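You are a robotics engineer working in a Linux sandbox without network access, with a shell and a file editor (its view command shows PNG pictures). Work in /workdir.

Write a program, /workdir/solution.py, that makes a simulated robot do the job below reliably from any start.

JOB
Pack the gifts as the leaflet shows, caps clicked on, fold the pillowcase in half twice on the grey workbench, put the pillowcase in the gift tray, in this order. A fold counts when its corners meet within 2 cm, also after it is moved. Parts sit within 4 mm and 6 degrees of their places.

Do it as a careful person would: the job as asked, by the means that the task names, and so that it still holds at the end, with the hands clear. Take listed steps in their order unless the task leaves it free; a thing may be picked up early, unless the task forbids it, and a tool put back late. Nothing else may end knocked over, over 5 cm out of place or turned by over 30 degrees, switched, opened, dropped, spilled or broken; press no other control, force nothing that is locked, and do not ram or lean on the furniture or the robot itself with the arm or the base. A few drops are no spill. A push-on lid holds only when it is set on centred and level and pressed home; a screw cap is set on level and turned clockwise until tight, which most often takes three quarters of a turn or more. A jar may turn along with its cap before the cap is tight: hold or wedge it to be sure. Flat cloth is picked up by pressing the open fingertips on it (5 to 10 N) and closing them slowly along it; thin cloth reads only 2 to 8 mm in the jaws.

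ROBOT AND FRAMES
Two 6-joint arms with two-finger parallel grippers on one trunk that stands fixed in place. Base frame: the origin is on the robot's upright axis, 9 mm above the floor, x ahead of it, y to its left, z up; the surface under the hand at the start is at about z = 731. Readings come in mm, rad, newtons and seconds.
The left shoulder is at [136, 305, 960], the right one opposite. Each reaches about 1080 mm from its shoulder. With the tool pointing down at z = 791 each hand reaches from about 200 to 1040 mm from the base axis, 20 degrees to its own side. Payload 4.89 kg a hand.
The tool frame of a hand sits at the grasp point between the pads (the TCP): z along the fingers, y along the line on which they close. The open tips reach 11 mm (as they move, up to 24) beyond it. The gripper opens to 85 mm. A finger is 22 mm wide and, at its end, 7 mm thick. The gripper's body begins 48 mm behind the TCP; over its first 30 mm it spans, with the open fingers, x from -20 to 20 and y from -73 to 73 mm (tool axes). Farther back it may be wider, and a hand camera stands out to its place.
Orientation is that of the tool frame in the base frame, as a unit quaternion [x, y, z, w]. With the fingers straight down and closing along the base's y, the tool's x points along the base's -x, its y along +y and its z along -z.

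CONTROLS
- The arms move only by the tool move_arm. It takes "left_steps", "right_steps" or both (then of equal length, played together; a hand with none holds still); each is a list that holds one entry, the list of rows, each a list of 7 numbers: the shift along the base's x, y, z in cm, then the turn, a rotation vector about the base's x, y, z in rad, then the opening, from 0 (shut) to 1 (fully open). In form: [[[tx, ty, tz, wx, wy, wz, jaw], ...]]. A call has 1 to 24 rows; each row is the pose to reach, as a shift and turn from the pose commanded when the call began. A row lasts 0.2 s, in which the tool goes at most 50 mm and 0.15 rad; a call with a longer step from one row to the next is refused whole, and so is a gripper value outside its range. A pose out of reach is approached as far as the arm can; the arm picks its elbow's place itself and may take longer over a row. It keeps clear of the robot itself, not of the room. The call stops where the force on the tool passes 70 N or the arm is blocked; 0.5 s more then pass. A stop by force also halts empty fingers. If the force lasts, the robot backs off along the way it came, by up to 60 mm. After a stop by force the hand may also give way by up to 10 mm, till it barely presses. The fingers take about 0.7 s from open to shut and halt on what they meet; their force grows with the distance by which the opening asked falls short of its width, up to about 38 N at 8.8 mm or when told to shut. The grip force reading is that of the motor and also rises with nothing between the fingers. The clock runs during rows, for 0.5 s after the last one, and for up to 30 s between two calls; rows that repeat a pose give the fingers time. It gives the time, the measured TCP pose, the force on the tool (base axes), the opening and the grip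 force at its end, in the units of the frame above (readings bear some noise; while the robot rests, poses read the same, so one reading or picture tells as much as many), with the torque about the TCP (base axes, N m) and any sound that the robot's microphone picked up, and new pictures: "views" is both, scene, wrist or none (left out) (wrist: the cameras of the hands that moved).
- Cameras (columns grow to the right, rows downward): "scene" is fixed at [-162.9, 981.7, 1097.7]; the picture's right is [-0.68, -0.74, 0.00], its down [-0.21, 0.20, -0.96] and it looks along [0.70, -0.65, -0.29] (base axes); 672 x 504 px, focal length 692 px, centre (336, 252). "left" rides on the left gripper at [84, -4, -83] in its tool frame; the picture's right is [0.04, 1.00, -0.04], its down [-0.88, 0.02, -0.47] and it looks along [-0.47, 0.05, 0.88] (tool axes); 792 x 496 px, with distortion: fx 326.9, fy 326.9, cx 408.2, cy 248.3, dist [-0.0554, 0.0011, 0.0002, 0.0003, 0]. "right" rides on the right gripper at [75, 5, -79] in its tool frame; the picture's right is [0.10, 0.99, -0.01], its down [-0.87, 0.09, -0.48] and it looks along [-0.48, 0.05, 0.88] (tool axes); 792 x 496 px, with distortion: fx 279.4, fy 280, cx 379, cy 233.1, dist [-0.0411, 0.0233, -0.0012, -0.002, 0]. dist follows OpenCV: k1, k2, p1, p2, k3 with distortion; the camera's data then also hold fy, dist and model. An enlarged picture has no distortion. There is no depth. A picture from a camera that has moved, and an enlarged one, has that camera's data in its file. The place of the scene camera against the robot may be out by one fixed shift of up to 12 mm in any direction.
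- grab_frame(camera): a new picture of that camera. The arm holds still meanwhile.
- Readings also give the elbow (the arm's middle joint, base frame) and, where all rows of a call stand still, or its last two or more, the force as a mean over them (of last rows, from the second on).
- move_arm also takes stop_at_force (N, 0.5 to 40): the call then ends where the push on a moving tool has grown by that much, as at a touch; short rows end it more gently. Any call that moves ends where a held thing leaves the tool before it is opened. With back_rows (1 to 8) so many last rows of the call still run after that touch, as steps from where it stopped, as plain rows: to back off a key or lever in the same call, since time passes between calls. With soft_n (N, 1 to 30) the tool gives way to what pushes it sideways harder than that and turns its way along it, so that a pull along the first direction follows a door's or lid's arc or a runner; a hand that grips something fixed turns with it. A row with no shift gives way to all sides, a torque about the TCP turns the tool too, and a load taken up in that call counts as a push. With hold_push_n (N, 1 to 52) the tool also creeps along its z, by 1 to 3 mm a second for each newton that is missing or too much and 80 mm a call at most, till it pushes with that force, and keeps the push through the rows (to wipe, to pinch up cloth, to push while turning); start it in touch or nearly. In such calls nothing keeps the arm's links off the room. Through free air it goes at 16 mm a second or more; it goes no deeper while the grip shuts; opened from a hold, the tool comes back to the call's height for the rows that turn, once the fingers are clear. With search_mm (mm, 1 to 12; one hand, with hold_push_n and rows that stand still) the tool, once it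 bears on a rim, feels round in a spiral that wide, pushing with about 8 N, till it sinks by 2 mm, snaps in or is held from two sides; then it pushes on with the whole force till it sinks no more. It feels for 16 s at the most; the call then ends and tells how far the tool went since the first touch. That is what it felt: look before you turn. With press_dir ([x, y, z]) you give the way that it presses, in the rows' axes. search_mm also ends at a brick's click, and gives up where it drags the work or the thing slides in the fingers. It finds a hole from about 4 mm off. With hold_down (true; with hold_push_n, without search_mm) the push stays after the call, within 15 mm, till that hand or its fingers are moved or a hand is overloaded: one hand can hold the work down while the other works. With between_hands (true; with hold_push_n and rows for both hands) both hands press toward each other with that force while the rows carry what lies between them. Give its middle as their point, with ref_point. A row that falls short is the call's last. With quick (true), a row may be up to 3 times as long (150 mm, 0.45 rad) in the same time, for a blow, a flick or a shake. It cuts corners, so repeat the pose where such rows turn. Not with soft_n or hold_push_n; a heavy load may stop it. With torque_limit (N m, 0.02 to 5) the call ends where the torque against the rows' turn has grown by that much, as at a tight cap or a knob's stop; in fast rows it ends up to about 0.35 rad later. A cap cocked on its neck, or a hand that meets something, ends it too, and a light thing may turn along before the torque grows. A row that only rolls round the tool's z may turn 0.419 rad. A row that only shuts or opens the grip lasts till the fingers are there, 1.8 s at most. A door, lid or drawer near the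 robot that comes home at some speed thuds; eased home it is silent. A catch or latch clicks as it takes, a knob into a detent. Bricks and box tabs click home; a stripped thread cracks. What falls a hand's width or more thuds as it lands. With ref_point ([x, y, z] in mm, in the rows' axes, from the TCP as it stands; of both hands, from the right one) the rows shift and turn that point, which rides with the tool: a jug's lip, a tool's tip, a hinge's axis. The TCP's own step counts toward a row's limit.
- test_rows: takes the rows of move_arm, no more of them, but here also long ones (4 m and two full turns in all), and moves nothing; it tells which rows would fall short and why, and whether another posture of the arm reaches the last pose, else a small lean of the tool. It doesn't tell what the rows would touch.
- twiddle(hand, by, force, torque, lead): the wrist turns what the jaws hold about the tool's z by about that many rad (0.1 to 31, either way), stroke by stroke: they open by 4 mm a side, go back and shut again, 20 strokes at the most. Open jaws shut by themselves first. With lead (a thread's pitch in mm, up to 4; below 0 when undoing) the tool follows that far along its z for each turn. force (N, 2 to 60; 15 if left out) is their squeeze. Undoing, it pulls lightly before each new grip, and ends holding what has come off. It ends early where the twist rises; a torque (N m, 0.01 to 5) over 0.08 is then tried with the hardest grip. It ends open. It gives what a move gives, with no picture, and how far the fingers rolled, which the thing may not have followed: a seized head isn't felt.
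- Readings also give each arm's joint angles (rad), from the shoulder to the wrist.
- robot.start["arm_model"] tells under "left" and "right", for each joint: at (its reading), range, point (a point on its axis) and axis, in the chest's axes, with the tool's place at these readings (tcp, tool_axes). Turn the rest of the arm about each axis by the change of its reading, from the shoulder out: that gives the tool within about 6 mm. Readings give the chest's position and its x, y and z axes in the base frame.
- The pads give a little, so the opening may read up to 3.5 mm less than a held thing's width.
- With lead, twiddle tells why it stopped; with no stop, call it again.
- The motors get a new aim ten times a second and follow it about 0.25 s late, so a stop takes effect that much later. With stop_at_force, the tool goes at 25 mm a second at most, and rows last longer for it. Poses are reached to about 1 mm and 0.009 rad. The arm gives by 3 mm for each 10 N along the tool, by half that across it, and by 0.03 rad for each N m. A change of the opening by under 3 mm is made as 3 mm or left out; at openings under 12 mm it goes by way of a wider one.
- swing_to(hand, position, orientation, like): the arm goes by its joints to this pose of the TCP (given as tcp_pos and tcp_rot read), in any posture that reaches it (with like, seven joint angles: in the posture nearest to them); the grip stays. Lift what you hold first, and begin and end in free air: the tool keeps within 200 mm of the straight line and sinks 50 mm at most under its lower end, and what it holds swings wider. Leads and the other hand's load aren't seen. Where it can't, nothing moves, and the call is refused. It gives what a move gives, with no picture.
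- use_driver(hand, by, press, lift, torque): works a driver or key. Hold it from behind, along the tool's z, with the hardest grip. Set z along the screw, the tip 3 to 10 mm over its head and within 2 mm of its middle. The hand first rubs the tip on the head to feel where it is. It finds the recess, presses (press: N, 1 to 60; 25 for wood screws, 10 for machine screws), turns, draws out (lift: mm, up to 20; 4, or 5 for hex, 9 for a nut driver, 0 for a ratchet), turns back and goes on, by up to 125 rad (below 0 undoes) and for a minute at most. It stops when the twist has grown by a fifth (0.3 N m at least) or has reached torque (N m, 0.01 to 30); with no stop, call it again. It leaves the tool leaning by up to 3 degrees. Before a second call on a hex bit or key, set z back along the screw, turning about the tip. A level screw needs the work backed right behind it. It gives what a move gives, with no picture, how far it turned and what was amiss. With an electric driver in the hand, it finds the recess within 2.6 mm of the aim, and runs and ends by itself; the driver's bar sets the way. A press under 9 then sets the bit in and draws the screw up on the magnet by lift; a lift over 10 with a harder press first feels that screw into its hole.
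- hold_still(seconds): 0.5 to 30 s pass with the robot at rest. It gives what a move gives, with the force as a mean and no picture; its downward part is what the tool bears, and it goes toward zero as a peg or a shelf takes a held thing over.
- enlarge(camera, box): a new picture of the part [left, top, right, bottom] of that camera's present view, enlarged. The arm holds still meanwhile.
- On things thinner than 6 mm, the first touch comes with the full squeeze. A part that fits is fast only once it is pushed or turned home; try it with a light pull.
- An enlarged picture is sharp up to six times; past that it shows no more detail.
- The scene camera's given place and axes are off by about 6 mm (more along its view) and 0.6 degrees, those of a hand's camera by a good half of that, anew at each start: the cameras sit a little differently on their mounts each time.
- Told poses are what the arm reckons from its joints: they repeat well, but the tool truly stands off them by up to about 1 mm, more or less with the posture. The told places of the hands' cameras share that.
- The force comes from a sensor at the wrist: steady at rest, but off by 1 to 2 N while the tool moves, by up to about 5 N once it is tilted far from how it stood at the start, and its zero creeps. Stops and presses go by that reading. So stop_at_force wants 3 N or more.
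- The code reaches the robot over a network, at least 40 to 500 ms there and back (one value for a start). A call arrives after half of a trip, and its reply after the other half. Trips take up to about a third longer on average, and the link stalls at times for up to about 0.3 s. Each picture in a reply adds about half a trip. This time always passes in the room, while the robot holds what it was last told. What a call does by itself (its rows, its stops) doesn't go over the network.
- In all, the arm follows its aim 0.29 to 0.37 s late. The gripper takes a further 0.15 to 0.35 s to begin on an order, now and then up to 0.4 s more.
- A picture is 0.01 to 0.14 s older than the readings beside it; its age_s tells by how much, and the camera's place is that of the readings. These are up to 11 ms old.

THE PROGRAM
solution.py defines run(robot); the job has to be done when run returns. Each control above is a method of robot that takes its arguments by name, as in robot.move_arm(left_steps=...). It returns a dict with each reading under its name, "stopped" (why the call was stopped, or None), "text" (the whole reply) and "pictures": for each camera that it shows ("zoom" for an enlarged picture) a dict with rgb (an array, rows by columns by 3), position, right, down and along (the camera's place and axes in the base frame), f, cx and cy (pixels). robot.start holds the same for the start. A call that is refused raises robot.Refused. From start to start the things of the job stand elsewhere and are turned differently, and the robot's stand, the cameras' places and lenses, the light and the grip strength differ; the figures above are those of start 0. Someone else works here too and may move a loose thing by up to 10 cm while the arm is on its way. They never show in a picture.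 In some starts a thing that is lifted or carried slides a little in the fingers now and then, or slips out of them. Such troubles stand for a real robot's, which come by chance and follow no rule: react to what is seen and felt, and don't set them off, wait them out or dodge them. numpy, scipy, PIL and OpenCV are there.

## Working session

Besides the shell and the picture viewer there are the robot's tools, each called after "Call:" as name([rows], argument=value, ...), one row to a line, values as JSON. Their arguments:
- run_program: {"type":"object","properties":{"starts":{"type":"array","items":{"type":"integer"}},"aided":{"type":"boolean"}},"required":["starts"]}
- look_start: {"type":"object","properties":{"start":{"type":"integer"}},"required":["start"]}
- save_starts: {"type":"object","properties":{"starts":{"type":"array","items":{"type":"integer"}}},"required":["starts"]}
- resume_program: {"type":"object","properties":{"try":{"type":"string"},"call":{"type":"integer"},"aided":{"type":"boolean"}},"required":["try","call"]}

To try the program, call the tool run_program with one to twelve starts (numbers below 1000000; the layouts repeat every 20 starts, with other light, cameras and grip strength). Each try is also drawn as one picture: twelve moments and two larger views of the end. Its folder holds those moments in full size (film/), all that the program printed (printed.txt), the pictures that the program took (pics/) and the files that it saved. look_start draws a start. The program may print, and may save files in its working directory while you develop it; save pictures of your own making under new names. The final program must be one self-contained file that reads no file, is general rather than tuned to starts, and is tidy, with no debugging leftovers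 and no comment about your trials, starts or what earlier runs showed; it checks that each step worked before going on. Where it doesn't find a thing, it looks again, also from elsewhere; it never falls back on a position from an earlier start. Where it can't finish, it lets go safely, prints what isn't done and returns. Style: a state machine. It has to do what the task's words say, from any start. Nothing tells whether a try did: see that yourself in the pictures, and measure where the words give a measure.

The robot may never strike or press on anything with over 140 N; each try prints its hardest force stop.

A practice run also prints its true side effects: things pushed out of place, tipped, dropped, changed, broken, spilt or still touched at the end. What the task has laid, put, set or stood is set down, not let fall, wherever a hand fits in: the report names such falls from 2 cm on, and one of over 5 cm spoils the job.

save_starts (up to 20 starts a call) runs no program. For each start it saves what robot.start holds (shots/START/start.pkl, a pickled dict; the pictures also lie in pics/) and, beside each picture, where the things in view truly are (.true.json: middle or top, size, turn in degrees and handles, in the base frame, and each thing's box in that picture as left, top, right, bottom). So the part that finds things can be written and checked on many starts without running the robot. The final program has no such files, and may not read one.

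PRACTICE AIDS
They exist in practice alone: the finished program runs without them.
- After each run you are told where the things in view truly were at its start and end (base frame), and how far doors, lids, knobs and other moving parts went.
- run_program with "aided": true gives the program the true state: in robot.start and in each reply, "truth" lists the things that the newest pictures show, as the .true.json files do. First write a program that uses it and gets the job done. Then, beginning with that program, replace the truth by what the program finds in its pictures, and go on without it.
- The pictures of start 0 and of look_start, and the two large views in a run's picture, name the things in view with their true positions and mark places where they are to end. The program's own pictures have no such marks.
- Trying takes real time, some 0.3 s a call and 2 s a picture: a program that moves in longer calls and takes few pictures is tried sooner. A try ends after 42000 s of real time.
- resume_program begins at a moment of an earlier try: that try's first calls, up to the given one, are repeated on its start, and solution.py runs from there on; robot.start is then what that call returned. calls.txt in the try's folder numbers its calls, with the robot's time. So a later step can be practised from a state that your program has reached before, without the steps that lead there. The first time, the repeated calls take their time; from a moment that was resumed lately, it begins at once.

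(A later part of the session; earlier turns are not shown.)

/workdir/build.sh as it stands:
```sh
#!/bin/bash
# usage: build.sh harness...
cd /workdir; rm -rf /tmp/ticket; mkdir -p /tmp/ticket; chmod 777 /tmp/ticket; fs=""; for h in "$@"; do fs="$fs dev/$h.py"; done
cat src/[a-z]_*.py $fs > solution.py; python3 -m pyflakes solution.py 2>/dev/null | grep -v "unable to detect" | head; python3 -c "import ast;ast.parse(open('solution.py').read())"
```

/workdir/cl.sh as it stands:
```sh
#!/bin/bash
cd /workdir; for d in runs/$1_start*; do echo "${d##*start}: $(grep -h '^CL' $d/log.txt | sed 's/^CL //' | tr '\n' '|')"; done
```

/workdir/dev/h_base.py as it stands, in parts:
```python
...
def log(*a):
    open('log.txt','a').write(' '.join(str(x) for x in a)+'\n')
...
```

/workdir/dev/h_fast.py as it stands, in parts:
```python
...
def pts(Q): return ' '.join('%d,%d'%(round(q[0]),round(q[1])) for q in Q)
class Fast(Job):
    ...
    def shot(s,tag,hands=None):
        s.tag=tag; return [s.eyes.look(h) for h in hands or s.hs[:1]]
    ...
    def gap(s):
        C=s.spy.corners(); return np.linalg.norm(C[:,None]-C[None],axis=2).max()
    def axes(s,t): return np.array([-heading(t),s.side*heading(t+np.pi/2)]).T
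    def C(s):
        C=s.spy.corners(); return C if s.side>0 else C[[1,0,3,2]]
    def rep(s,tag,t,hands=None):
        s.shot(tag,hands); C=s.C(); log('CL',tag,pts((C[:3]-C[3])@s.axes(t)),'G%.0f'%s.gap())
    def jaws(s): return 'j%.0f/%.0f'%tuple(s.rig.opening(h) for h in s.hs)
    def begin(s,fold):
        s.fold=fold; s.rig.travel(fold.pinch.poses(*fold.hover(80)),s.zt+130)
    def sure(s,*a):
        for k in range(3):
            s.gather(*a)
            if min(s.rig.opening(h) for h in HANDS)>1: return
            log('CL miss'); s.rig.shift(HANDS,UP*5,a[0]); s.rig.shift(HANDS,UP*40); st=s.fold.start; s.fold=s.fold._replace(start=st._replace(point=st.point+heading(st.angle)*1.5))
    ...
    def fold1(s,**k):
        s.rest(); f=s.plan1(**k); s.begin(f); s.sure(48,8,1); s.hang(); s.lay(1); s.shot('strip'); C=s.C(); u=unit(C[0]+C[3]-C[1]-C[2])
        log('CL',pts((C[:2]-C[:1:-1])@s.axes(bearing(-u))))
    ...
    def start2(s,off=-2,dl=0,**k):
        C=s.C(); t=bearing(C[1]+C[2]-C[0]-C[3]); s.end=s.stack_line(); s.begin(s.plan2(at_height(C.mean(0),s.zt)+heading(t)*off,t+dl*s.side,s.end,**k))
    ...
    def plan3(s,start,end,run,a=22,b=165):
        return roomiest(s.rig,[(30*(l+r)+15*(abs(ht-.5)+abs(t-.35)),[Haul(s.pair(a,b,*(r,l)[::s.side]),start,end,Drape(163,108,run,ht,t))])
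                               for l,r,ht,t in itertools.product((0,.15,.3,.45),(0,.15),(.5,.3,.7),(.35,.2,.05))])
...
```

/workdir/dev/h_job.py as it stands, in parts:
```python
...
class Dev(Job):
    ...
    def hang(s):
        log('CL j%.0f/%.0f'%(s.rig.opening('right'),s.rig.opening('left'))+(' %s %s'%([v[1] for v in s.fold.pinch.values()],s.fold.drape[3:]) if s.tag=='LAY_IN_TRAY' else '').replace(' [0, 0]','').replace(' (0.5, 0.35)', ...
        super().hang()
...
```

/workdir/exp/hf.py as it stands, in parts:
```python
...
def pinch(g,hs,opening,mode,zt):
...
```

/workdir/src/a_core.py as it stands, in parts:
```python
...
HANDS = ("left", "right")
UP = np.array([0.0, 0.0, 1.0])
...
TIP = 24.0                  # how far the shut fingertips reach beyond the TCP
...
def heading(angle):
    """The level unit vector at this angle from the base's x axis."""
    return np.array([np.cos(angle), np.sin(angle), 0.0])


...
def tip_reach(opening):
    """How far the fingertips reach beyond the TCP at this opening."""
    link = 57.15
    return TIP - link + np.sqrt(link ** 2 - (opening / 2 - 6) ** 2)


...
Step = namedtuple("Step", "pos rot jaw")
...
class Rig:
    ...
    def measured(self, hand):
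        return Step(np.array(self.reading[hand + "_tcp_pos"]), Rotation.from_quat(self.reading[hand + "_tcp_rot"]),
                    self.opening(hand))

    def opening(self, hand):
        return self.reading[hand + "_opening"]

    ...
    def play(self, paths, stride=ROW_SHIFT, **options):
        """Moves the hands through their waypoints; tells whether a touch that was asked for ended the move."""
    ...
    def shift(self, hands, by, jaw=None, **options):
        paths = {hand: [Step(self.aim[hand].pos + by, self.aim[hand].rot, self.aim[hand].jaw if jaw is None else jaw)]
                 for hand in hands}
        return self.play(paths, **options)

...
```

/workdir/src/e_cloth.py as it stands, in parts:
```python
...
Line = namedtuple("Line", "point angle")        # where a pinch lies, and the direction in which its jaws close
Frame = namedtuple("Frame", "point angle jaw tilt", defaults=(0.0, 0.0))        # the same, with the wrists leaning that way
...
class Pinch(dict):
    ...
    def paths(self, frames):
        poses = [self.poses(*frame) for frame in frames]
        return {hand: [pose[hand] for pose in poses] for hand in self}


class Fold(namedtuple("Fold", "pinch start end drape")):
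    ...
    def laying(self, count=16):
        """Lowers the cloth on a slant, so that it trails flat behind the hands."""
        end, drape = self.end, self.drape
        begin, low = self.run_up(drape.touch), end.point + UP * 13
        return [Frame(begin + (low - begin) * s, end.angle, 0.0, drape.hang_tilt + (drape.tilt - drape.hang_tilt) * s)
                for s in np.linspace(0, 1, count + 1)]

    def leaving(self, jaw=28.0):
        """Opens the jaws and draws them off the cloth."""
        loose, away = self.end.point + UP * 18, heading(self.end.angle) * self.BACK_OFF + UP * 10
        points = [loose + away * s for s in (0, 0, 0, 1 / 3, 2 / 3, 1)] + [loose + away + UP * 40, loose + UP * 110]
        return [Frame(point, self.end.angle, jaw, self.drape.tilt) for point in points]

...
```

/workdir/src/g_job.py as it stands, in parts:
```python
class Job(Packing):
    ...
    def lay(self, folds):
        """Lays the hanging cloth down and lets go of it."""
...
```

View /workdir/v/a.jpg

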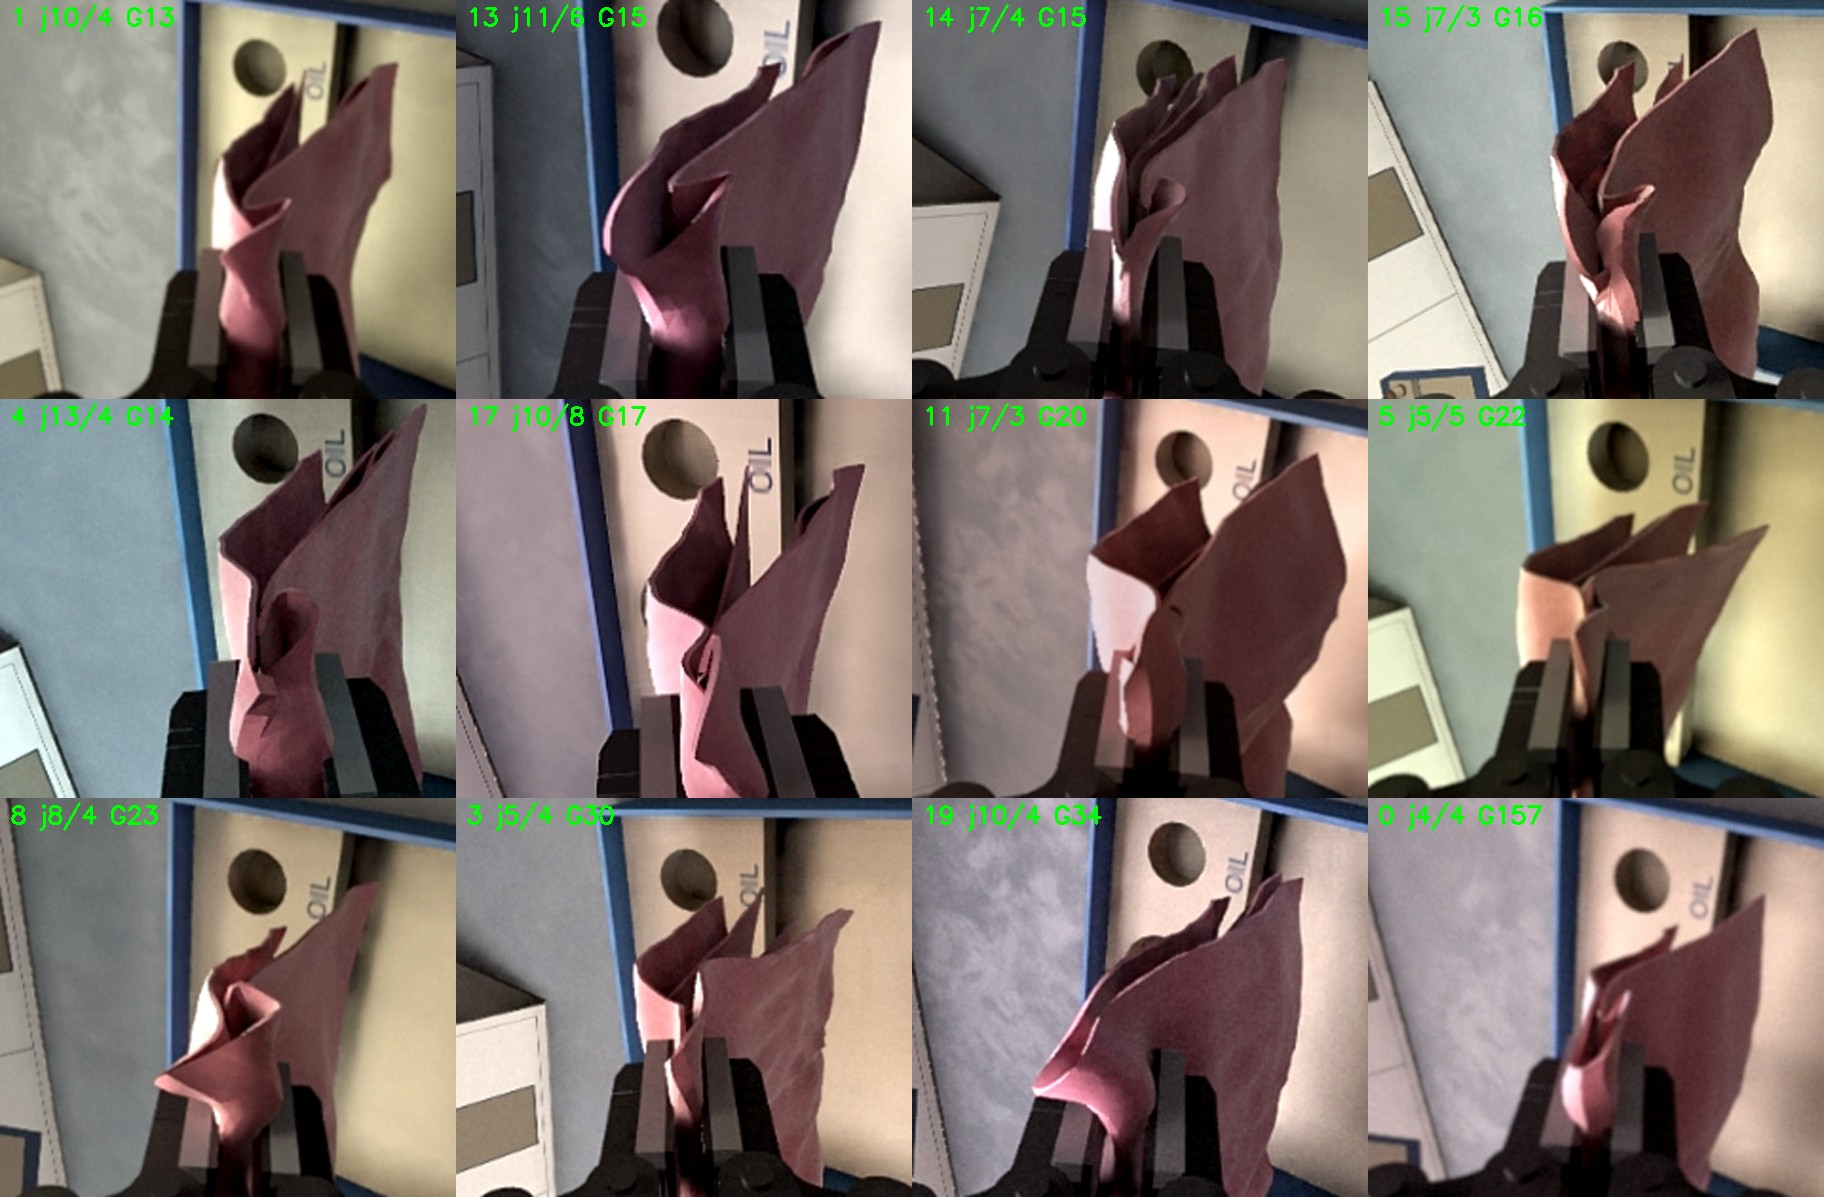

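```bash
cd /workdir && grep -n -A12 "def scoop\|def pinscoop" dev/h_k5.py dev/h_k6.py | cut -c1-230 | head -40; ./cl.sh 039 | sed 's/pleat[^|]*|//; s/ z[0-9]* h[0-9]* a[0-9]*//g' | cut -c1-170
```

```text
0: 16 scoop 0|m29 f2 11,0 5,8 -1,14 G19|j4/4 9,1 14,10 13,14 G20|re 8,3 34,-15 27,-9 G37|j5/10 5,5 39,-13 32,-6 G42|re 7,4 67,-31 63,-20 G74|j9/4 6,4 79,-30 73,-20 G84|tr
1: 10 scoop 0|m29 f2 17,12 9,26 2,32 G32|j4/4 13,10 14,19 29,21 G36|re 16,8 61,-21 65,-30 G72|j5/7 17,6 65,-18 69,-28 G75|re -52,-141 81,53 107,51 z17 h-691 a21 G250|j1/0
11: 10 -8 0|m30 f2 14,-3 5,3 1,7 G17|j10/5 15,-2 5,5 3,9 G16|re 14,-3 2,3 4,4 G15|j8/5 14,-3 1,2 3,5 G15|re 14,-5 0,0 0,5 G18|j10/5 14,-5 0,1 -1,6 G19|tray 13,-6 -3,0 -4,
13: 10 scoop 0|m29 f2 13,14 5,20 1,27 G28|j5/5 16,9 4,17 20,20 G29|re 16,7 1,17 33,12 G36|j9/11 16,4 -6,14 51,9 G57|re 15,2 -7,16 56,5 G65|j8/11 14,0 -7,16 71,2 G79|tray 
14: -92 -6 1|m30 f2 14,1 13,13 9,18 G21|j13/4 -1,-7 3,12 0,18 G28|re 45,-14 49,2 46,8 G49|j4/1 26,-24 34,-4 32,-2 G49|re 43,-25 51,-9 49,-1 G52|j4/4 27,-19 32,-11 26,-2 G
15: 4 -14 0|m29 f2 14,-4 6,-2 1,3 G15|j7/4 21,-8 5,-1 4,6 G23|re 25,-12 10,-2 9,6 G28|j9/4 32,-9 24,-1 27,6 G34|re 30,-12 24,-4 26,3 G32|j4/3 35,-15 32,-7 37,0 G38|tray 3
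17: -85 scoop 1|m30 f2 14,0 16,4 15,11 G19|j3/3 4,-4 4,0 4,9 G19|re 18,-3 20,3 15,11 G21|j4/4 9,-2 9,3 8,11 G22|re 19,-2 22,4 17,12 G22|j7/8 12,-1 12,5 11,14 G22|tray 62,
19: 16 scoop 0|m29 f2 12,-1 11,4 4,9 G13|j9/8 17,0 33,1 28,6 G33|re 16,0 39,-10 36,-3 G40|j5/5 18,0 44,-8 41,-2 G45|re 17,-2 45,-10 43,3 G46|j10/4 17,7 49,0 48,13 G50|tra
3: -85 scoop 1|m30 f2 12,5 13,8 12,12 G17|j8/10 -3,4 1,7 5,10 G14|re -2,0 3,2 7,8 G19|j9/3 14,3 16,5 14,13 G19|re 30,-10 38,3 50,6 G70|j7/7 54,-4 53,3 49,14 G55|tray 107,
4: 10 -8 0|miss|m29 f2 13,-2 5,4 0,9 G17|j8/4 17,-1 9,5 6,11 G17|re 22,-7 10,2 16,5 G23|j5/4 23,-8 13,0 21,3 G24|re 22,-8 13,0 22,3 G23|j7/6 22,-9 17,-4 30,0 G30|tray 22,
5: -92 -6 1|m30 f2 14,3 14,3 10,16 G19|j14/3 -4,2 7,4 6,15 G29|re 82,-40 88,-34 87,-23 G94|j12/1 66,-40 71,-34 73,-23 G81|re 81,-46 84,-36 82,-25 G94|j11/4 68,-43 65,-40 
8: 4 -14 0|m28 f2 12,1 5,4 -4,11 G19|j9/4 12,1 5,4 2,11 G15|re 11,1 1,3 13,5 G15|j8/4 11,2 -1,5 11,9 G15|re 16,0 -1,5 12,11 G18|j8/4 18,0 2,5 16,10 G19|tray 12,5 -5,9 12,
```

```bash
cd /workdir && sed -n '/^def run/,$p' runs/039_start11/solution.py | tail -22 | cut -c1-250; grep -n "^def \|^class " runs/039_start11/solution.py | tail -6; awk '/^def (take|regrip|grab|grip|scoop)/{p=1} /^def run/{p=0} p' runs/039_start11/solution.py | tail -28 | cut -c1-250
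```

```text
def run(robot):
    s=Lab(robot); rig=s.rig; i=ticket()
    e0,style,ends=[(10,-8,0),(10,'scoop',0),(4,-14,0),(-92,-6,1),(-85,'scoop',1),(16,'scoop',0)][i%6]
    log('CL',e0,style,ends)
    try:
        c0=s.spy.corners().mean(0); s.fold1(False); e=true_edge(s,0); l=heading(e.angle-np.pi/2)
        P=Pinch({'right':(-25,1),'left':(-165,-1)},.2); d0=(c0-e.point)@l
        m,d=max((min(30,rig.margin(P.poses(e.point+l*(d0+d-97)+heading(e.angle)*20,e.angle,50,.55)))-abs(d)/50,d) for d in range(-80,81,20)); e=e._replace(point=e.point+l*(d0+d-97))
        s.fold2(-2,pics=False,end=e._replace(point=e.point+heading(e.angle)*e0),drape=Drape(150,150,-160,-.5,-.5) if ends else None)
        if ends: s.flip=-1
        s.rep('m%d f2'%m)
        for k in range(2):
            p=regrip(s,P,e,style); carry(s,P,p,e.angle,Line(p,e.angle),.35,150,165,'re')
        p=regrip(s,P,e,style); tr=true_tray(s)
        carry(s,P,p,e.angle,Line(tr.point(-163,0,TRAY_FLOOR)+heading(tr.angle)*52-heading(tr.angle+np.pi/2)*min(97,107*tr.scale-10),tr.angle+np.pi),.35,185,247*tr.scale-75); log('CL s%.2f'%tr.scale)
        s.spy.scene_zoom(tr.point(-40,0,0),170)
    except Exception as e: log('CL EXC',repr(e)[:150],traceback.extract_tb(e.__traceback__)[1].lineno)
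    finally: s.save()
1709:def outline(s,line):
1712:def sure_gather(s,P,line,w,F,n):
1717:def tolerant(rig,P,frames,**kw):
1720:def regrip(s,P,e,style,tilt=.55,w=50):
1737:def carry(s,P,p,N,E,tilt=.5,H=185,run=95,tag='tray'):
1746:def run(robot):
    try: rig.play(P.paths(frames),**kw)
    except Slipped: log('CL sl'); rig.play(P.paths(frames[-1:]*2))
def regrip(s,P,e,style,tilt=.55,w=50):
    rig,zt,N=s.rig,s.zt,e.angle; out=heading(N)
    c=out*np.cos(tilt)-UP*np.sin(tilt); k=-out*np.sin(tilt)-UP*np.cos(tilt)
    o=e.point; p=o+out*(-8 if style=='scoop' else style)+UP*(7+10*P.splay)
    def fr(q,j,tl=tilt,sd=1): return (q+sd*c*j/2+k*(TIP-tip_reach(j)),N,j,tl)
    rig.travel(P.poses(*fr(p+UP*100,w+20,.3)),zt+130)
    if style=='scoop':
        rig.play(P.paths([fr(p+UP*60,w+20,.4),fr(p+UP*28,w+20,.5)]),stride=20)
        q=o+out*5+UP*5
        rig.play(P.paths([fr(q+out*25-UP*20,80,sd=-1),fr(q-UP*15,80,sd=-1),fr(q,70,sd=-1)]),stride=6,stop_at_force=8)
        tolerant(rig,P,[fr(q,j,sd=-1) for j in np.linspace(70,8,11)[1:]]+[(fr(q,8,sd=-1)[0],N,0,tilt)]*3); p=q
    else:
        rig.play(P.paths([fr(p+UP*60-out*10,w+20,.4),fr(p+UP*24-out*8,w+20,.5)]),stride=20)
        rig.play(P.paths([fr(p,w)]),stride=5,stop_at_force=10)
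        tolerant(rig,P,[fr(p,j) for j in np.linspace(w,13,9)[1:]]+[(fr(p,10)[0]+UP*3,N,0,tilt)]+[(fr(p,8)[0]+UP*6,N,0,tilt)]*3); p=p+out*4
    s.shot('grip',['right']); s.rep('j%.0f/%.0f'%tuple(rig.opening(h) for h in P.hands))
    return at_height(p,zt)
def carry(s,P,p,N,E,tilt=.5,H=185,run=95,tag='tray'):
    rig=s.rig; out=heading(N); o=heading(E.angle)
    beg=E.point-o*run+UP*H; top=p+UP*H-out*90; tn=wrap(E.angle-N)
    rig.play(P.paths([(p+UP*50-out*15,N,0,.5),(p+UP*100-out*50,N,0,.5)]+[(top+(beg-top)*k,N+tn*k,0,.5) for k in np.linspace(0,1,5)]),stride=25); s.t+=tn
    low=E.point+UP*15; beg=at_height(beg,E.point[2]+135)
    fr=[(beg+(low-beg)*k,E.angle,0,.5+(tilt-.5)*k) for k in np.linspace(0,1,16)]
    rig.play(P.paths(fr[:13]),stride=25); rig.play(P.paths(fr[13:]),stride=8,stop_at_force=10)
    rig.play(P.paths(leave_frames(E,Drape(0,0,0,tilt,tilt),28,10 if tag=='tray' else 25,170)))
    s.shot(tag,['right']); s.rep(tag)
```

```bash
cd /workdir && cat > dev/x3.py <<'E'
def scoop2(s,opening,push,tilt):
    rig,f=s.rig,s.fold; out=heading(f.start.angle); al=heading(f.start.angle+np.pi/2)
    low=f.start.point+out*(opening/2-5)+UP*(12+tip_reach(opening)-TIP)
    rig.play(f.pinch.paths([Frame(low+UP*24-out*3,f.start.angle,opening,.05)]),stride=25)
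    rig.play(f.pinch.paths([Frame(low,f.start.angle,opening,.05)]),stride=8)
    def step(h,j):
        a=rig.aim[h]; w=max(j,10); R=Rotation.from_rotvec(al*(min(tilt,np.arcsin(4.5/w))-.05)*(j<opening)); tip=a.rot.apply(UP*TIP)
        return Step(a.pos+out*(w-opening)/2+tip-R.apply(tip)+UP*.6*(tip_reach(j)-tip_reach(opening)),R*a.rot,j)
    with suppress(Slipped): rig.play({h:[step(h,j) for j in [opening]*5+[*np.linspace(opening,10,17),0.0]] for h in HANDS},hold_push_n=push)
    rig.shift(HANDS,0*UP,0.0); rig.shift(HANDS,UP*(4+.4*push))
def lengths(s):
    s.shot('jh'); p=s.rig.measured('right'); return np.linalg.norm(s.C()[[3,0,1,2]]-p.pos-p.rot.apply(UP*TIP),axis=1)
def lay2(s,pinned):
    rig,f=s.rig,s.fold; out=heading(f.end.angle)
    rig.play(f.pinch.paths(f.laying()[:-3]),stride=25); rig.play(f.pinch.paths(f.laying()[-3:]),stride=8,stop_at_force=10); s.shot('down'); A=rel(s)
    if not pinned: rig.play(f.pinch.paths(f.leaving())); return A
    rig.play(f.pinch.paths([Frame(f.end.point+UP*10,f.end.angle,0,.05)])); rig.shift(HANDS,-UP*10,stride=2,stop_at_force=4)
    with suppress(Slipped): rig.play({h:[Step(rig.aim[h].pos+out*(j-8)/2+UP*(tip_reach(j)-TIP),rig.aim[h].rot,j) for j in (16,16,24,32,40,48,56,56)] for h in HANDS})
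    rig.shift(HANDS,UP*90,56.,stride=15); return A
def rel(s): C=s.C(); return (C[:3]-C[3])@s.axes(s.end.angle)
def tight(s):
    for k in range(3):
        if s.rig.opening('right')<6.5: return
        log('CL',s.jaws()); h='right'; a=s.rig.aim[h]
        s.rig.shift([h],-UP*6); a=s.rig.aim[h]
        with suppress(Slipped): s.rig.play({h:[a._replace(jaw=j) for j in (0,30,30,30,0,0)]},hold_push_n=10)
        s.rig.shift([h],UP*8,0.0)
def trial(s):
    L=[72,80,88][s.i%3]; tilt=[.05,.35][s.i//3%2]; push=[4,9][s.i//6]; log('CL',L,tilt,push)
    s.fold1(); s.start2(off=-2,drift=-25,a=22); s.sure(75,14,4); tight(s); j=s.jaws(); s.hang(); s.lay(2); s.rep(j,s.end.angle,HANDS)
    e=s.end; out=heading(e.angle)
    for k in range(4):
        R0=rel(s); m=s.C().mean(0); st=Line(e.point+out*((m-e.point)@out+L+10),e.angle)
        f=s.plan3(st,Line(e.point+out*(L-115),e.angle),135,b=155); f=f._replace(drape=f.drape._replace(touch=L+23)); s.begin(f); scoop2(s,min(85,165-L),push,tilt); j=s.jaws(); s.hang()
        D=lengths(s); D=D[1:]-D[0]-R0[:,0]; A=lay2(s,k%2==0); s.shot('re'); log('CL',j,'h%d,%d,%d'%tuple(D.round()),'d%d'%round((A-R0)[2,0]),pts(rel(s)-R0))
        if s.gap()>50: break
E
./build.sh h_base h_fast x3
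```

```text
(no output)
```

Call:
run_program(starts=[0,1,3,4,5,8,11,13,14,15,17,19], aided=true)

```text
start 0: the program ran to its end; ended at 192 s after 87 calls; force stops 0; side effects: none; picture: runs/046_start0/film.png
truly, at the start (base frame, mm): pillow mist bottle middle [692.0, 629.0, 791.0], turned -49.0 degrees; sleep balm jar middle [500.0, 507.0, 761.0], turned 4.0 degrees; lavender oil bottle middle [606.0, 560.0, 779.0], turned 139.0 degrees; white spray cap middle [718.0, 522.0, 753.0], turned -111.0 degrees; balm lid middle [599.0, 443.0, 747.0], turned 126.0 degrees; pillowcase middle [688.0, 191.0, 731.0], its own corners [[452.0, 298.0, 732.0], [520.0, 4.0, 732.0], [914.0, 90.0, 733.0], [846.0, 383.0, 732.0]], 100% lying open; grey workbench top [865.0, 203.0, 731.0], turned -76.0 degrees; gift tray top [715.0, -178.0, 735.0], turned -76.0 degrees; small gift board middle [616.0, 522.0, 735.0], turned -65.0 degrees
truly, at the end (base frame, mm): pillow mist bottle middle [692.0, 629.0, 791.0], turned -49.0 degrees; sleep balm jar middle [500.0, 507.0, 761.0], turned 4.0 degrees; lavender oil bottle middle [606.0, 560.0, 779.0], turned 139.0 degrees; white spray cap middle [718.0, 522.0, 753.0], turned -111.0 degrees; balm lid middle [599.0, 443.0, 747.0], turned 126.0 degrees; pillowcase middle [633.0, 173.0, 737.0], its own corners [[715.0, 98.0, 735.0], [713.0, 101.0, 733.0], [709.0, 64.0, 732.0], [697.0, 117.0, 737.0]], 25% lying open; grey workbench top [865.0, 203.0, 731.0], turned -76.0 degrees; gift tray top [715.0, -178.0, 735.0], turned -76.0 degrees; small gift board middle [616.0, 522.0, 735.0], turned -65.0 degrees; gift tray middle [753.0, -169.0, 751.0], turned -76.0 degrees

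start 1: the program ran to its end; ended at 184 s after 84 calls; force stops 0; side effects: none; picture: runs/046_start1/film.png
truly, at the start (base frame, mm): pillow mist bottle middle [639.0, 324.0, 788.0], turned 152.0 degrees; sleep balm jar middle [489.0, 311.0, 761.0], turned -63.0 degrees; lavender oil bottle middle [625.0, 209.0, 777.0], turned -41.0 degrees; white spray cap middle [753.0, 229.0, 753.0], turned 15.0 degrees; balm lid middle [709.0, 295.0, 747.0], turned -1.0 degrees; pillowcase middle [638.0, -65.0, 732.0], its own corners [[434.0, 94.0, 732.0], [431.0, -208.0, 732.0], [833.0, -218.0, 733.0], [837.0, 84.0, 732.0]], 100% lying open; grey workbench top [812.0, -96.0, 731.0], turned -90.0 degrees; gift tray top [579.0, -430.0, 735.0], turned -90.0 degrees; small gift board middle [622.0, 269.0, 735.0], turned -110.0 degrees; gift tray middle [616.0, -430.0, 750.0], turned -90.0 degrees; gift set leaflet middle [1009.0, -68.0, 858.0], turned -85.0 degrees
truly, at the end (base frame, mm): pillow mist bottle middle [639.0, 324.0, 788.0], turned 152.0 degrees; sleep balm jar middle [489.0, 311.0, 761.0], turned -63.0 degrees; lavender oil bottle middle [625.0, 209.0, 777.0], turned -41.0 degrees; white spray cap middle [753.0, 229.0, 753.0], turned 15.0 degrees; balm lid middle [709.0, 295.0, 747.0], turned -1.0 degrees; pillowcase middle [573.0, -50.0, 738.0], its own corners [[653.0, -129.0, 735.0], [648.0, -144.0, 733.0], [651.0, -139.0, 732.0], [623.0, -142.0, 736.0]], 25% lying open; grey workbench top [812.0, -96.0, 731.0], turned -90.0 degrees; gift tray top [579.0, -430.0, 735.0], turned -90.0 degrees; small gift board middle [622.0, 269.0, 735.0], turned -110.0 degrees; gift tray middle [616.0, -430.0, 750.0], turned -90.0 degrees

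start 3: the program ran to its end; ended at 134 s after 53 calls; force stops 0; side effects: none; picture: runs/046_start3/film.png
truly, at the start (base frame, mm): pillow mist bottle middle [657.0, 317.0, 798.0], turned -26.0 degrees; sleep balm jar middle [437.0, 303.0, 767.0], turned 163.0 degrees; lavender oil bottle middle [507.0, 359.0, 786.0], turned -45.0 degrees; white spray cap middle [639.0, 359.0, 758.0], turned -110.0 degrees; balm lid middle [490.0, 230.0, 752.0], turned 162.0 degrees; pillowcase middle [558.0, -12.0, 737.0], its own corners [[353.0, 146.0, 737.0], [351.0, -156.0, 737.0], [754.0, -163.0, 738.0], [756.0, 138.0, 737.0]], 100% lying open; grey workbench top [732.0, -41.0, 736.0], turned -90.0 degrees; gift tray top [497.0, -377.0, 740.0], turned -90.0 degrees; small gift board middle [562.0, 317.0, 740.0], turned -63.0 degrees; gift tray middle [539.0, -377.0, 757.0], turned -90.0 degrees
truly, at the end (base frame, mm): pillow mist bottle middle [657.0, 317.0, 798.0], turned -26.0 degrees; sleep balm jar middle [437.0, 303.0, 767.0], turned 163.0 degrees; lavender oil bottle middle [507.0, 359.0, 786.0], turned -45.0 degrees; white spray cap middle [639.0, 359.0, 758.0], turned -110.0 degrees; balm lid middle [490.0, 230.0, 752.0], turned 162.0 degrees; pillowcase middle [493.0, -8.0, 741.0], its own corners [[564.0, -100.0, 740.0], [560.0, -107.0, 737.0], [585.0, -92.0, 737.0], [529.0, -105.0, 741.0]], 27% lying open; grey workbench top [732.0, -41.0, 736.0], turned -90.0 degrees; gift tray top [497.0, -377.0, 740.0], turned -90.0 degrees; small gift board middle [562.0, 317.0, 740.0], turned -63.0 degrees; gift tray middle [539.0, -377.0, 757.0], turned -90.0 degrees

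start 4: the program ran to its end; ended at 184 s after 89 calls; force stops 0; side effects: none; picture: runs/046_start4/film.png
truly, at the start (base frame, mm): pillow mist bottle middle [480.0, 418.0, 795.0], turned -55.0 degrees; sleep balm jar middle [420.0, 324.0, 759.0], turned -165.0 degrees; lavender oil bottle middle [671.0, 408.0, 784.0], turned -78.0 degrees; white spray cap middle [567.0, 419.0, 759.0], turned 160.0 degrees; balm lid middle [593.0, 349.0, 754.0], turned -82.0 degrees; pillowcase middle [576.0, 43.0, 738.0], its own corners [[369.0, 198.0, 739.0], [372.0, -104.0, 739.0], [774.0, -105.0, 740.0], [772.0, 196.0, 739.0]], 100% lying open; grey workbench top [751.0, 16.0, 738.0], turned -89.0 degrees; gift tray top [525.0, -323.0, 742.0], turned -89.0 degrees; gift tray middle [562.0, -323.0, 757.0], turned -89.0 degrees; small gift board middle [555.0, 390.0, 742.0], turned -106.0 degrees; gift set leaflet middle [945.0, 4.0, 875.0], turned -80.0 degrees
truly, at the end (base frame, mm): pillow mist bottle middle [480.0, 418.0, 795.0], turned -55.0 degrees; sleep balm jar middle [420.0, 324.0, 759.0], turned -165.0 degrees; lavender oil bottle middle [671.0, 408.0, 784.0], turned -78.0 degrees; white spray cap middle [567.0, 419.0, 759.0], turned 160.0 degrees; balm lid middle [593.0, 349.0, 754.0], turned -82.0 degrees; pillowcase middle [517.0, 37.0, 745.0], its own corners [[577.0, -56.0, 746.0], [565.0, -73.0, 743.0], [582.0, -75.0, 739.0], [562.0, -54.0, 746.0]], 26% lying open; grey workbench top [751.0, 16.0, 738.0], turned -89.0 degrees; gift tray top [525.0, -323.0, 742.0], turned -89.0 degrees; small gift board middle [555.0, 390.0, 742.0], turned -106.0 degrees; gift tray middle [562.0, -323.0, 757.0], turned -89.0 degrees

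start 5: the program ran to its end; ended at 213 s after 84 calls; force stops 0; side effects: none; picture: runs/046_start5/film.png
truly, at the start (base frame, mm): pillow mist bottle middle [761.0, 227.0, 813.0], turned 27.0 degrees; sleep balm jar middle [575.0, 310.0, 781.0], turned -104.0 degrees; lavender oil bottle middle [538.0, 277.0, 800.0], turned -2.0 degrees; white spray cap middle [668.0, 425.0, 762.0], turned -10.0 degrees; balm lid middle [750.0, 346.0, 765.0], turned -46.0 degrees; pillowcase middle [643.0, -9.0, 749.0], its own corners [[462.0, 176.0, 749.0], [418.0, -122.0, 749.0], [815.0, -187.0, 751.0], [860.0, 111.0, 749.0]], 100% lying open; grey workbench top [811.0, -63.0, 748.0], turned -98.0 degrees; gift tray top [529.0, -362.0, 753.0], turned -98.0 degrees; small gift board middle [652.0, 311.0, 752.0], turned -101.0 degrees; gift tray middle [572.0, -368.0, 770.0], turned -98.0 degrees
truly, at the end (base frame, mm): pillow mist bottle middle [761.0, 227.0, 813.0], turned 27.0 degrees; sleep balm jar middle [575.0, 310.0, 781.0], turned -104.0 degrees; lavender oil bottle middle [538.0, 277.0, 800.0], turned -2.0 degrees; white spray cap middle [668.0, 425.0, 762.0], turned -10.0 degrees; balm lid middle [750.0, 346.0, 765.0], turned -46.0 degrees; pillowcase middle [575.0, 8.0, 754.0], its own corners [[640.0, -86.0, 753.0], [656.0, -82.0, 750.0], [651.0, -88.0, 749.0], [611.0, -88.0, 755.0]], 24% lying open; grey workbench top [811.0, -63.0, 748.0], turned -98.0 degrees; gift tray top [529.0, -362.0, 753.0], turned -98.0 degrees; small gift board middle [652.0, 311.0, 752.0], turned -101.0 degrees; gift tray middle [572.0, -368.0, 770.0], turned -98.0 degrees

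start 8: the program ran to its end; ended at 167 s after 84 calls; force stops 0; side effects: none; picture: runs/046_start8/film.png
truly, at the start (base frame, mm): pillow mist bottle middle [598.0, 461.0, 810.0], turned 132.0 degrees; sleep balm jar middle [416.0, 514.0, 777.0], turned -55.0 degrees; lavender oil bottle middle [451.0, 429.0, 798.0], turned -88.0 degrees; white spray cap middle [553.0, 418.0, 772.0], turned -125.0 degrees; balm lid middle [656.0, 378.0, 766.0], turned 75.0 degrees; pillowcase middle [612.0, 130.0, 750.0], its own corners [[399.0, 278.0, 750.0], [412.0, -23.0, 750.0], [815.0, -11.0, 752.0], [802.0, 290.0, 750.0]], 100% lying open; grey workbench top [787.0, 110.0, 750.0], turned -87.0 degrees; gift tray top [570.0, -237.0, 753.0], turned -87.0 degrees; small gift board middle [560.0, 448.0, 754.0], turned -95.0 degrees; gift tray middle [610.0, -235.0, 769.0], turned -87.0 degrees
truly, at the end (base frame, mm): pillow mist bottle middle [598.0, 461.0, 810.0], turned 132.0 degrees; sleep balm jar middle [416.0, 514.0, 777.0], turned -55.0 degrees; lavender oil bottle middle [451.0, 429.0, 798.0], turned -88.0 degrees; white spray cap middle [553.0, 418.0, 772.0], turned -125.0 degrees; balm lid middle [656.0, 378.0, 766.0], turned 75.0 degrees; pillowcase middle [546.0, 133.0, 757.0], its own corners [[627.0, 56.0, 752.0], [626.0, 44.0, 750.0], [600.0, 40.0, 750.0], [612.0, 56.0, 758.0]], 25% lying open; grey workbench top [787.0, 110.0, 750.0], turned -87.0 degrees; small gift board middle [560.0, 448.0, 754.0], turned -95.0 degrees; gift tray middle [610.0, -235.0, 769.0], turned -87.0 degrees

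start 11: the program ran to its end; ended at 186 s after 84 calls; force stops 0; side effects: none; picture: runs/046_start11/film.png
truly, at the start (base frame, mm): pillow mist bottle middle [687.0, 474.0, 788.0], turned 19.0 degrees; sleep balm jar middle [471.0, 454.0, 760.0], turned -93.0 degrees; lavender oil bottle middle [604.0, 486.0, 777.0], turned 39.0 degrees; white spray cap middle [451.0, 379.0, 752.0], turned -112.0 degrees; balm lid middle [565.0, 427.0, 747.0], turned -178.0 degrees; pillowcase middle [686.0, 133.0, 731.0], its own corners [[451.0, 242.0, 731.0], [515.0, -52.0, 731.0], [910.0, 28.0, 733.0], [846.0, 323.0, 731.0]], 100% lying open; grey workbench top [862.0, 142.0, 731.0], turned -77.0 degrees; gift tray top [709.0, -236.0, 734.0], turned -77.0 degrees; small gift board middle [577.0, 457.0, 735.0], turned -77.0 degrees; gift tray middle [746.0, -228.0, 749.0], turned -77.0 degrees
truly, at the end (base frame, mm): pillow mist bottle middle [687.0, 474.0, 788.0], turned 19.0 degrees; sleep balm jar middle [471.0, 454.0, 760.0], turned -93.0 degrees; lavender oil bottle middle [604.0, 486.0, 777.0], turned 39.0 degrees; white spray cap middle [451.0, 379.0, 752.0], turned -112.0 degrees; balm lid middle [565.0, 427.0, 747.0], turned -178.0 degrees; pillowcase middle [621.0, 121.0, 738.0], its own corners [[711.0, 47.0, 734.0], [710.0, 43.0, 733.0], [709.0, 37.0, 731.0], [694.0, 56.0, 738.0]], 26% lying open; grey workbench top [862.0, 142.0, 731.0], turned -77.0 degrees; small gift board middle [577.0, 457.0, 735.0], turned -77.0 degrees; gift tray middle [746.0, -228.0, 749.0], turned -77.0 degrees

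start 13: the program ran to its end; ended at 208 s after 93 calls; force stops 0; side effects: none; picture: runs/046_start13/film.png
truly, at the start (base frame, mm): pillow mist bottle middle [616.0, 467.0, 796.0], turned 94.0 degrees; sleep balm jar middle [378.0, 436.0, 765.0], turned -8.0 degrees; lavender oil bottle middle [450.0, 527.0, 784.0], turned -128.0 degrees; white spray cap middle [457.0, 462.0, 756.0], turned -153.0 degrees; balm lid middle [496.0, 393.0, 746.0], turned -2.0 degrees; pillowcase middle [614.0, 148.0, 734.0], its own corners [[378.0, 253.0, 734.0], [448.0, -41.0, 734.0], [841.0, 48.0, 735.0], [771.0, 341.0, 734.0]], 100% lying open; grey workbench top [791.0, 161.0, 733.0], turned -76.0 degrees; gift tray top [641.0, -221.0, 737.0], turned -76.0 degrees; small gift board middle [493.0, 489.0, 737.0], turned -68.0 degrees; gift tray middle [682.0, -211.0, 754.0], turned -76.0 degrees
truly, at the end (base frame, mm): pillow mist bottle middle [616.0, 467.0, 796.0], turned 94.0 degrees; sleep balm jar middle [378.0, 436.0, 765.0], turned -8.0 degrees; lavender oil bottle middle [450.0, 527.0, 784.0], turned -128.0 degrees; white spray cap middle [457.0, 462.0, 756.0], turned -153.0 degrees; balm lid middle [496.0, 393.0, 746.0], turned -2.0 degrees; pillowcase middle [553.0, 150.0, 739.0], its own corners [[644.0, 84.0, 739.0], [652.0, 76.0, 734.0], [673.0, 94.0, 734.0], [615.0, 75.0, 739.0]], 28% lying open; grey workbench top [791.0, 161.0, 733.0], turned -76.0 degrees; small gift board middle [493.0, 489.0, 737.0], turned -68.0 degrees; gift tray middle [682.0, -211.0, 754.0], turned -76.0 degrees

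start 14: the program ran to its end; ended at 119 s after 53 calls; force stops 0; side effects: none; picture: runs/046_start14/film.png
truly, at the start (base frame, mm): pillow mist bottle middle [717.0, 475.0, 809.0], turned 6.0 degrees; sleep balm jar middle [439.0, 389.0, 776.0], turned 74.0 degrees; lavender oil bottle middle [626.0, 459.0, 797.0], turned 33.0 degrees; white spray cap middle [514.0, 507.0, 772.0], turned -22.0 degrees; balm lid middle [444.0, 532.0, 766.0], turned -106.0 degrees; pillowcase middle [692.0, 160.0, 750.0], its own corners [[456.0, 266.0, 750.0], [524.0, -27.0, 750.0], [917.0, 59.0, 752.0], [849.0, 353.0, 750.0]], 100% lying open; grey workbench top [868.0, 172.0, 750.0], turned -76.0 degrees; gift tray top [720.0, -208.0, 753.0], turned -76.0 degrees; small gift board middle [574.0, 502.0, 754.0], turned -77.0 degrees; gift tray middle [758.0, -199.0, 769.0], turned -76.0 degrees
truly, at the end (base frame, mm): pillow mist bottle middle [717.0, 475.0, 809.0], turned 6.0 degrees; sleep balm jar middle [439.0, 389.0, 776.0], turned 74.0 degrees; lavender oil bottle middle [626.0, 459.0, 797.0], turned 33.0 degrees; white spray cap middle [514.0, 507.0, 772.0], turned -22.0 degrees; balm lid middle [444.0, 532.0, 766.0], turned -106.0 degrees; pillowcase middle [640.0, 153.0, 756.0], its own corners [[716.0, 62.0, 750.0], [716.0, 71.0, 750.0], [727.0, 103.0, 750.0], [701.0, 58.0, 753.0]], 26% lying open; grey workbench top [868.0, 172.0, 750.0], turned -76.0 degrees; small gift board middle [574.0, 502.0, 754.0], turned -77.0 degrees; gift tray middle [758.0, -199.0, 769.0], turned -76.0 degrees

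start 15: the program ran to its end; ended at 172 s after 84 calls; force stops 0; side effects: none; picture: runs/046_start15/film.png
truly, at the start (base frame, mm): pillow mist bottle middle [499.0, 318.0, 779.0], turned 36.0 degrees; sleep balm jar middle [786.0, 440.0, 751.0], turned -68.0 degrees; lavender oil bottle middle [582.0, 460.0, 776.0], turned -146.0 degrees; white spray cap middle [630.0, 378.0, 752.0], turned -155.0 degrees; balm lid middle [707.0, 410.0, 746.0], turned 17.0 degrees; pillowcase middle [627.0, 47.0, 731.0], its own corners [[441.0, 227.0, 731.0], [406.0, -73.0, 731.0], [805.0, -124.0, 733.0], [840.0, 175.0, 731.0]], 100% lying open; grey workbench top [797.0, -1.0, 731.0], turned -96.0 degrees; gift tray top [531.0, -309.0, 734.0], turned -96.0 degrees; small gift board middle [637.0, 389.0, 735.0], turned -109.0 degrees; gift tray middle [567.0, -313.0, 749.0], turned -96.0 degrees
truly, at the end (base frame, mm): pillow mist bottle middle [499.0, 318.0, 779.0], turned 36.0 degrees; sleep balm jar middle [786.0, 440.0, 751.0], turned -68.0 degrees; lavender oil bottle middle [582.0, 460.0, 776.0], turned -146.0 degrees; white spray cap middle [630.0, 378.0, 752.0], turned -155.0 degrees; balm lid middle [707.0, 410.0, 746.0], turned 17.0 degrees; pillowcase middle [563.0, 52.0, 738.0], its own corners [[614.0, -46.0, 738.0], [602.0, -60.0, 736.0], [615.0, -68.0, 731.0], [596.0, -49.0, 739.0]], 27% lying open; grey workbench top [797.0, -1.0, 731.0], turned -96.0 degrees; gift tray top [531.0, -309.0, 734.0], turned -96.0 degrees; small gift board middle [637.0, 389.0, 735.0], turned -109.0 degrees; gift tray middle [567.0, -313.0, 749.0], turned -96.0 degrees

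start 17: the program ran to its end; ended at 174 s after 84 calls; force stops 0; side effects: none; picture: runs/046_start17/film.png
truly, at the start (base frame, mm): pillow mist bottle middle [664.0, 523.0, 754.0], turned 122.0 degrees; sleep balm jar middle [415.0, 399.0, 766.0], turned 150.0 degrees; lavender oil bottle middle [636.0, 381.0, 776.0], turned 119.0 degrees; white spray cap middle [501.0, 461.0, 758.0], turned 21.0 degrees; balm lid middle [451.0, 310.0, 751.0], turned -104.0 degrees; pillowcase middle [603.0, 79.0, 735.0], its own corners [[378.0, 207.0, 736.0], [419.0, -92.0, 736.0], [818.0, -43.0, 737.0], [778.0, 256.0, 736.0]], 100% lying open; grey workbench top [780.0, 75.0, 735.0], turned -82.0 degrees; gift tray top [594.0, -291.0, 739.0], turned -82.0 degrees; small gift board middle [494.0, 405.0, 739.0], turned -60.0 degrees; gift tray middle [635.0, -285.0, 755.0], turned -82.0 degrees; gift set leaflet middle [1017.0, -106.0, 862.0], turned -73.0 degrees
truly, at the end (base frame, mm): pillow mist bottle middle [664.0, 523.0, 754.0], turned 122.0 degrees; sleep balm jar middle [415.0, 399.0, 766.0], turned 150.0 degrees; lavender oil bottle middle [636.0, 381.0, 776.0], turned 119.0 degrees; white spray cap middle [501.0, 461.0, 758.0], turned 21.0 degrees; balm lid middle [451.0, 310.0, 751.0], turned -104.0 degrees; pillowcase middle [552.0, 78.0, 742.0], its own corners [[619.0, -10.0, 740.0], [633.0, -13.0, 737.0], [634.0, -18.0, 736.0], [599.0, -11.0, 741.0]], 27% lying open; grey workbench top [780.0, 75.0, 735.0], turned -82.0 degrees; gift tray top [594.0, -291.0, 739.0], turned -82.0 degrees; small gift board middle [494.0, 405.0, 739.0], turned -60.0 degrees; gift tray middle [635.0, -285.0, 755.0], turned -82.0 degrees

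start 19: the program ran to its end; ended at 135 s after 53 calls; force stops 0; side effects: none; picture: runs/046_start19/film.png
truly, at the start (base frame, mm): pillow mist bottle middle [602.0, 481.0, 747.0], turned 3.0 degrees; sleep balm jar middle [379.0, 308.0, 755.0], turned 33.0 degrees; lavender oil bottle middle [539.0, 437.0, 768.0], turned 25.0 degrees; white spray cap middle [417.0, 389.0, 751.0], turned -164.0 degrees; balm lid middle [474.0, 436.0, 742.0], turned -97.0 degrees; pillowcase middle [576.0, 67.0, 731.0], its own corners [[359.0, 207.0, 731.0], [382.0, -94.0, 731.0], [784.0, -67.0, 732.0], [761.0, 233.0, 731.0]], 100% lying open; grey workbench top [753.0, 52.0, 730.0], turned -85.0 degrees; gift tray top [550.0, -302.0, 734.0], turned -85.0 degrees; small gift board middle [530.0, 344.0, 734.0], turned -90.0 degrees; gift tray middle [587.0, -299.0, 749.0], turned -85.0 degrees
truly, at the end (base frame, mm): pillow mist bottle middle [602.0, 481.0, 747.0], turned 3.0 degrees; sleep balm jar middle [379.0, 308.0, 755.0], turned 33.0 degrees; lavender oil bottle middle [539.0, 437.0, 768.0], turned 25.0 degrees; white spray cap middle [417.0, 389.0, 751.0], turned -164.0 degrees; balm lid middle [474.0, 436.0, 742.0], turned -97.0 degrees; pillowcase middle [526.0, 77.0, 738.0], its own corners [[630.0, 46.0, 731.0], [629.0, 42.0, 731.0], [592.0, -5.0, 731.0], [593.0, -14.0, 734.0]], 26% lying open; grey workbench top [753.0, 52.0, 730.0], turned -85.0 degrees; small gift board middle [530.0, 344.0, 734.0], turned -90.0 degrees; gift tray middle [587.0, -299.0, 749.0], turned -85.0 degrees
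```

```bash
cd /workdir && ./cl.sh 046 | sort -k2,4
```

```text
14: 72 0.05 4|6,1 7,-2|j6/3 10,-2 12,-11 5,-3 G17|j13/4 h6,9,54 d14 5,1 5,2 14,-15|j6/8 h2,4,52 d18 1,0 1,-1 17,-20|
11: 72 0.05 9|5,0 5,-5|j4/4 9,-1 6,-3 2,2 G11|j6/4 h3,6,14 d6 2,1 3,4 4,3|j6/5 h3,4,9 d3 5,-1 3,3 4,2|j8/4 h-1,6,9 d0 -5,10 -1,9 -1,10|j7/4 h4,7,9 d2 4,3 2,4 2,5|
17: 72 0.35 4|6,0 6,-1|j4/4 12,-4 8,-14 0,-8 G17|j9/4 h0,2,10 d4 1,2 2,13 6,14|j10/4 h0,2,8 d-1 2,1 4,7 6,7|j11/12 h3,12,21 d12 1,4 9,2 12,0|j9/3 h13,14,17 d12 5,-2 10,-2 9,-2|
5: 72 0.35 9|7,1 7,0|j5/3 17,-3 9,0 1,5 G18|j13/4 h4,21,33 d22 -1,3 13,2 19,-5|j11/6 h5,11,18 d10 3,2 10,0 10,0|j9/5 h7,13,17 d11 10,-6 11,-11 11,-6|j9/9 h-2,1,7 d-2 -1,-4 -1,-4 -2,-1|
8: 80 0.05 4|6,2 7,-2|j4/4 16,-5 10,-4 2,2 G17|j8/6 h6,12,23 d-8 3,3 6,7 -12,3|j8/4 h-2,4,31 d-4 -4,4 -6,14 -5,12|j8/4 h1,12,33 d0 -2,-2 3,-4 -1,1|j8/6 h3,9,36 d3 2,0 1,-1 4,-2|
1: 80 0.05 9|6,1 7,-1|j4/4 15,-2 10,0 4,5 G15|j9/4 h2,7,18 d1 0,0 3,0 3,-8|j7/4 h5,8,19 d9 1,2 1,4 7,2|j6/8 h9,13,14 d6 6,-7 5,-4 4,-2|j6/5 h6,7,12 d10 8,-6 6,2 10,0|
15: 80 0.35 4|6,2 6,-1|j4/3 12,-4 8,-2 2,4 G13|j10/3 h6,6,20 d-14 3,-1 2,5 -14,1|j8/3 h1,0,21 d15 1,0 1,4 17,7|j5/4 h11,9,24 d25 3,-1 0,0 17,2|j6/3 h-2,1,5 d-3 -1,1 -3,3 -1,3|
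4: 80 0.35 9|miss|6,-2 5,-5|j4/3 14,-7 8,-2 2,3 G16|j10/3 h1,5,17 d-9 -1,4 -1,7 -12,2|j6/3 h0,8,24 d3 0,-2 0,-2 4,-1|j7/9 h7,10,35 d34 7,5 3,11 34,8|j7/7 h-3,5,4 d-8 -5,2 -7,5 -8,9|
3: 88 0.05 4|6,1 7,-1|j5/3 14,-3 7,-2 -1,4 G17|j10/4 h9,18,51 d31 7,0 14,4 31,-14|j5/4 h9,12,36 d27 14,-2 10,0 26,-4|
13: 88 0.05 9|7,1 7,-1|j8/4|j6/4|j7/4|j4/4 13,17 9,25 3,28 G29|j8/4 h3,7,14 d3 1,-6 2,-6 4,-1|j8/7 h5,10,15 d6 4,0 7,-1 7,-1|j4/6 h16,13,48 d32 9,-7 4,-1 25,-19|j11/11 h7,20,32 d24 3,-6 13,-9 21,-13|
19: 88 0.35 4|8,1 8,-2|j5/4 13,-3 8,-1 1,5 G15|j14/4 h3,10,23 d-18 -2,4 -1,4 -19,-2|j10/6 h48,52,57 d19 30,-58 33,-56 18,-12|
0: 88 0.35 9|7,-1 8,0|j9/4|j6/4 17,23 12,30 -1,37 G37|j10/3 h-1,5,24 d1 -5,3 -6,7 1,5|j7/3 h3,9,22 d6 0,-2 8,-17 5,0|j7/4 h6,7,21 d1 0,1 2,-4 0,1|j7/3 h3,1,17 d-5 1,-3 -4,2 -4,11|
```

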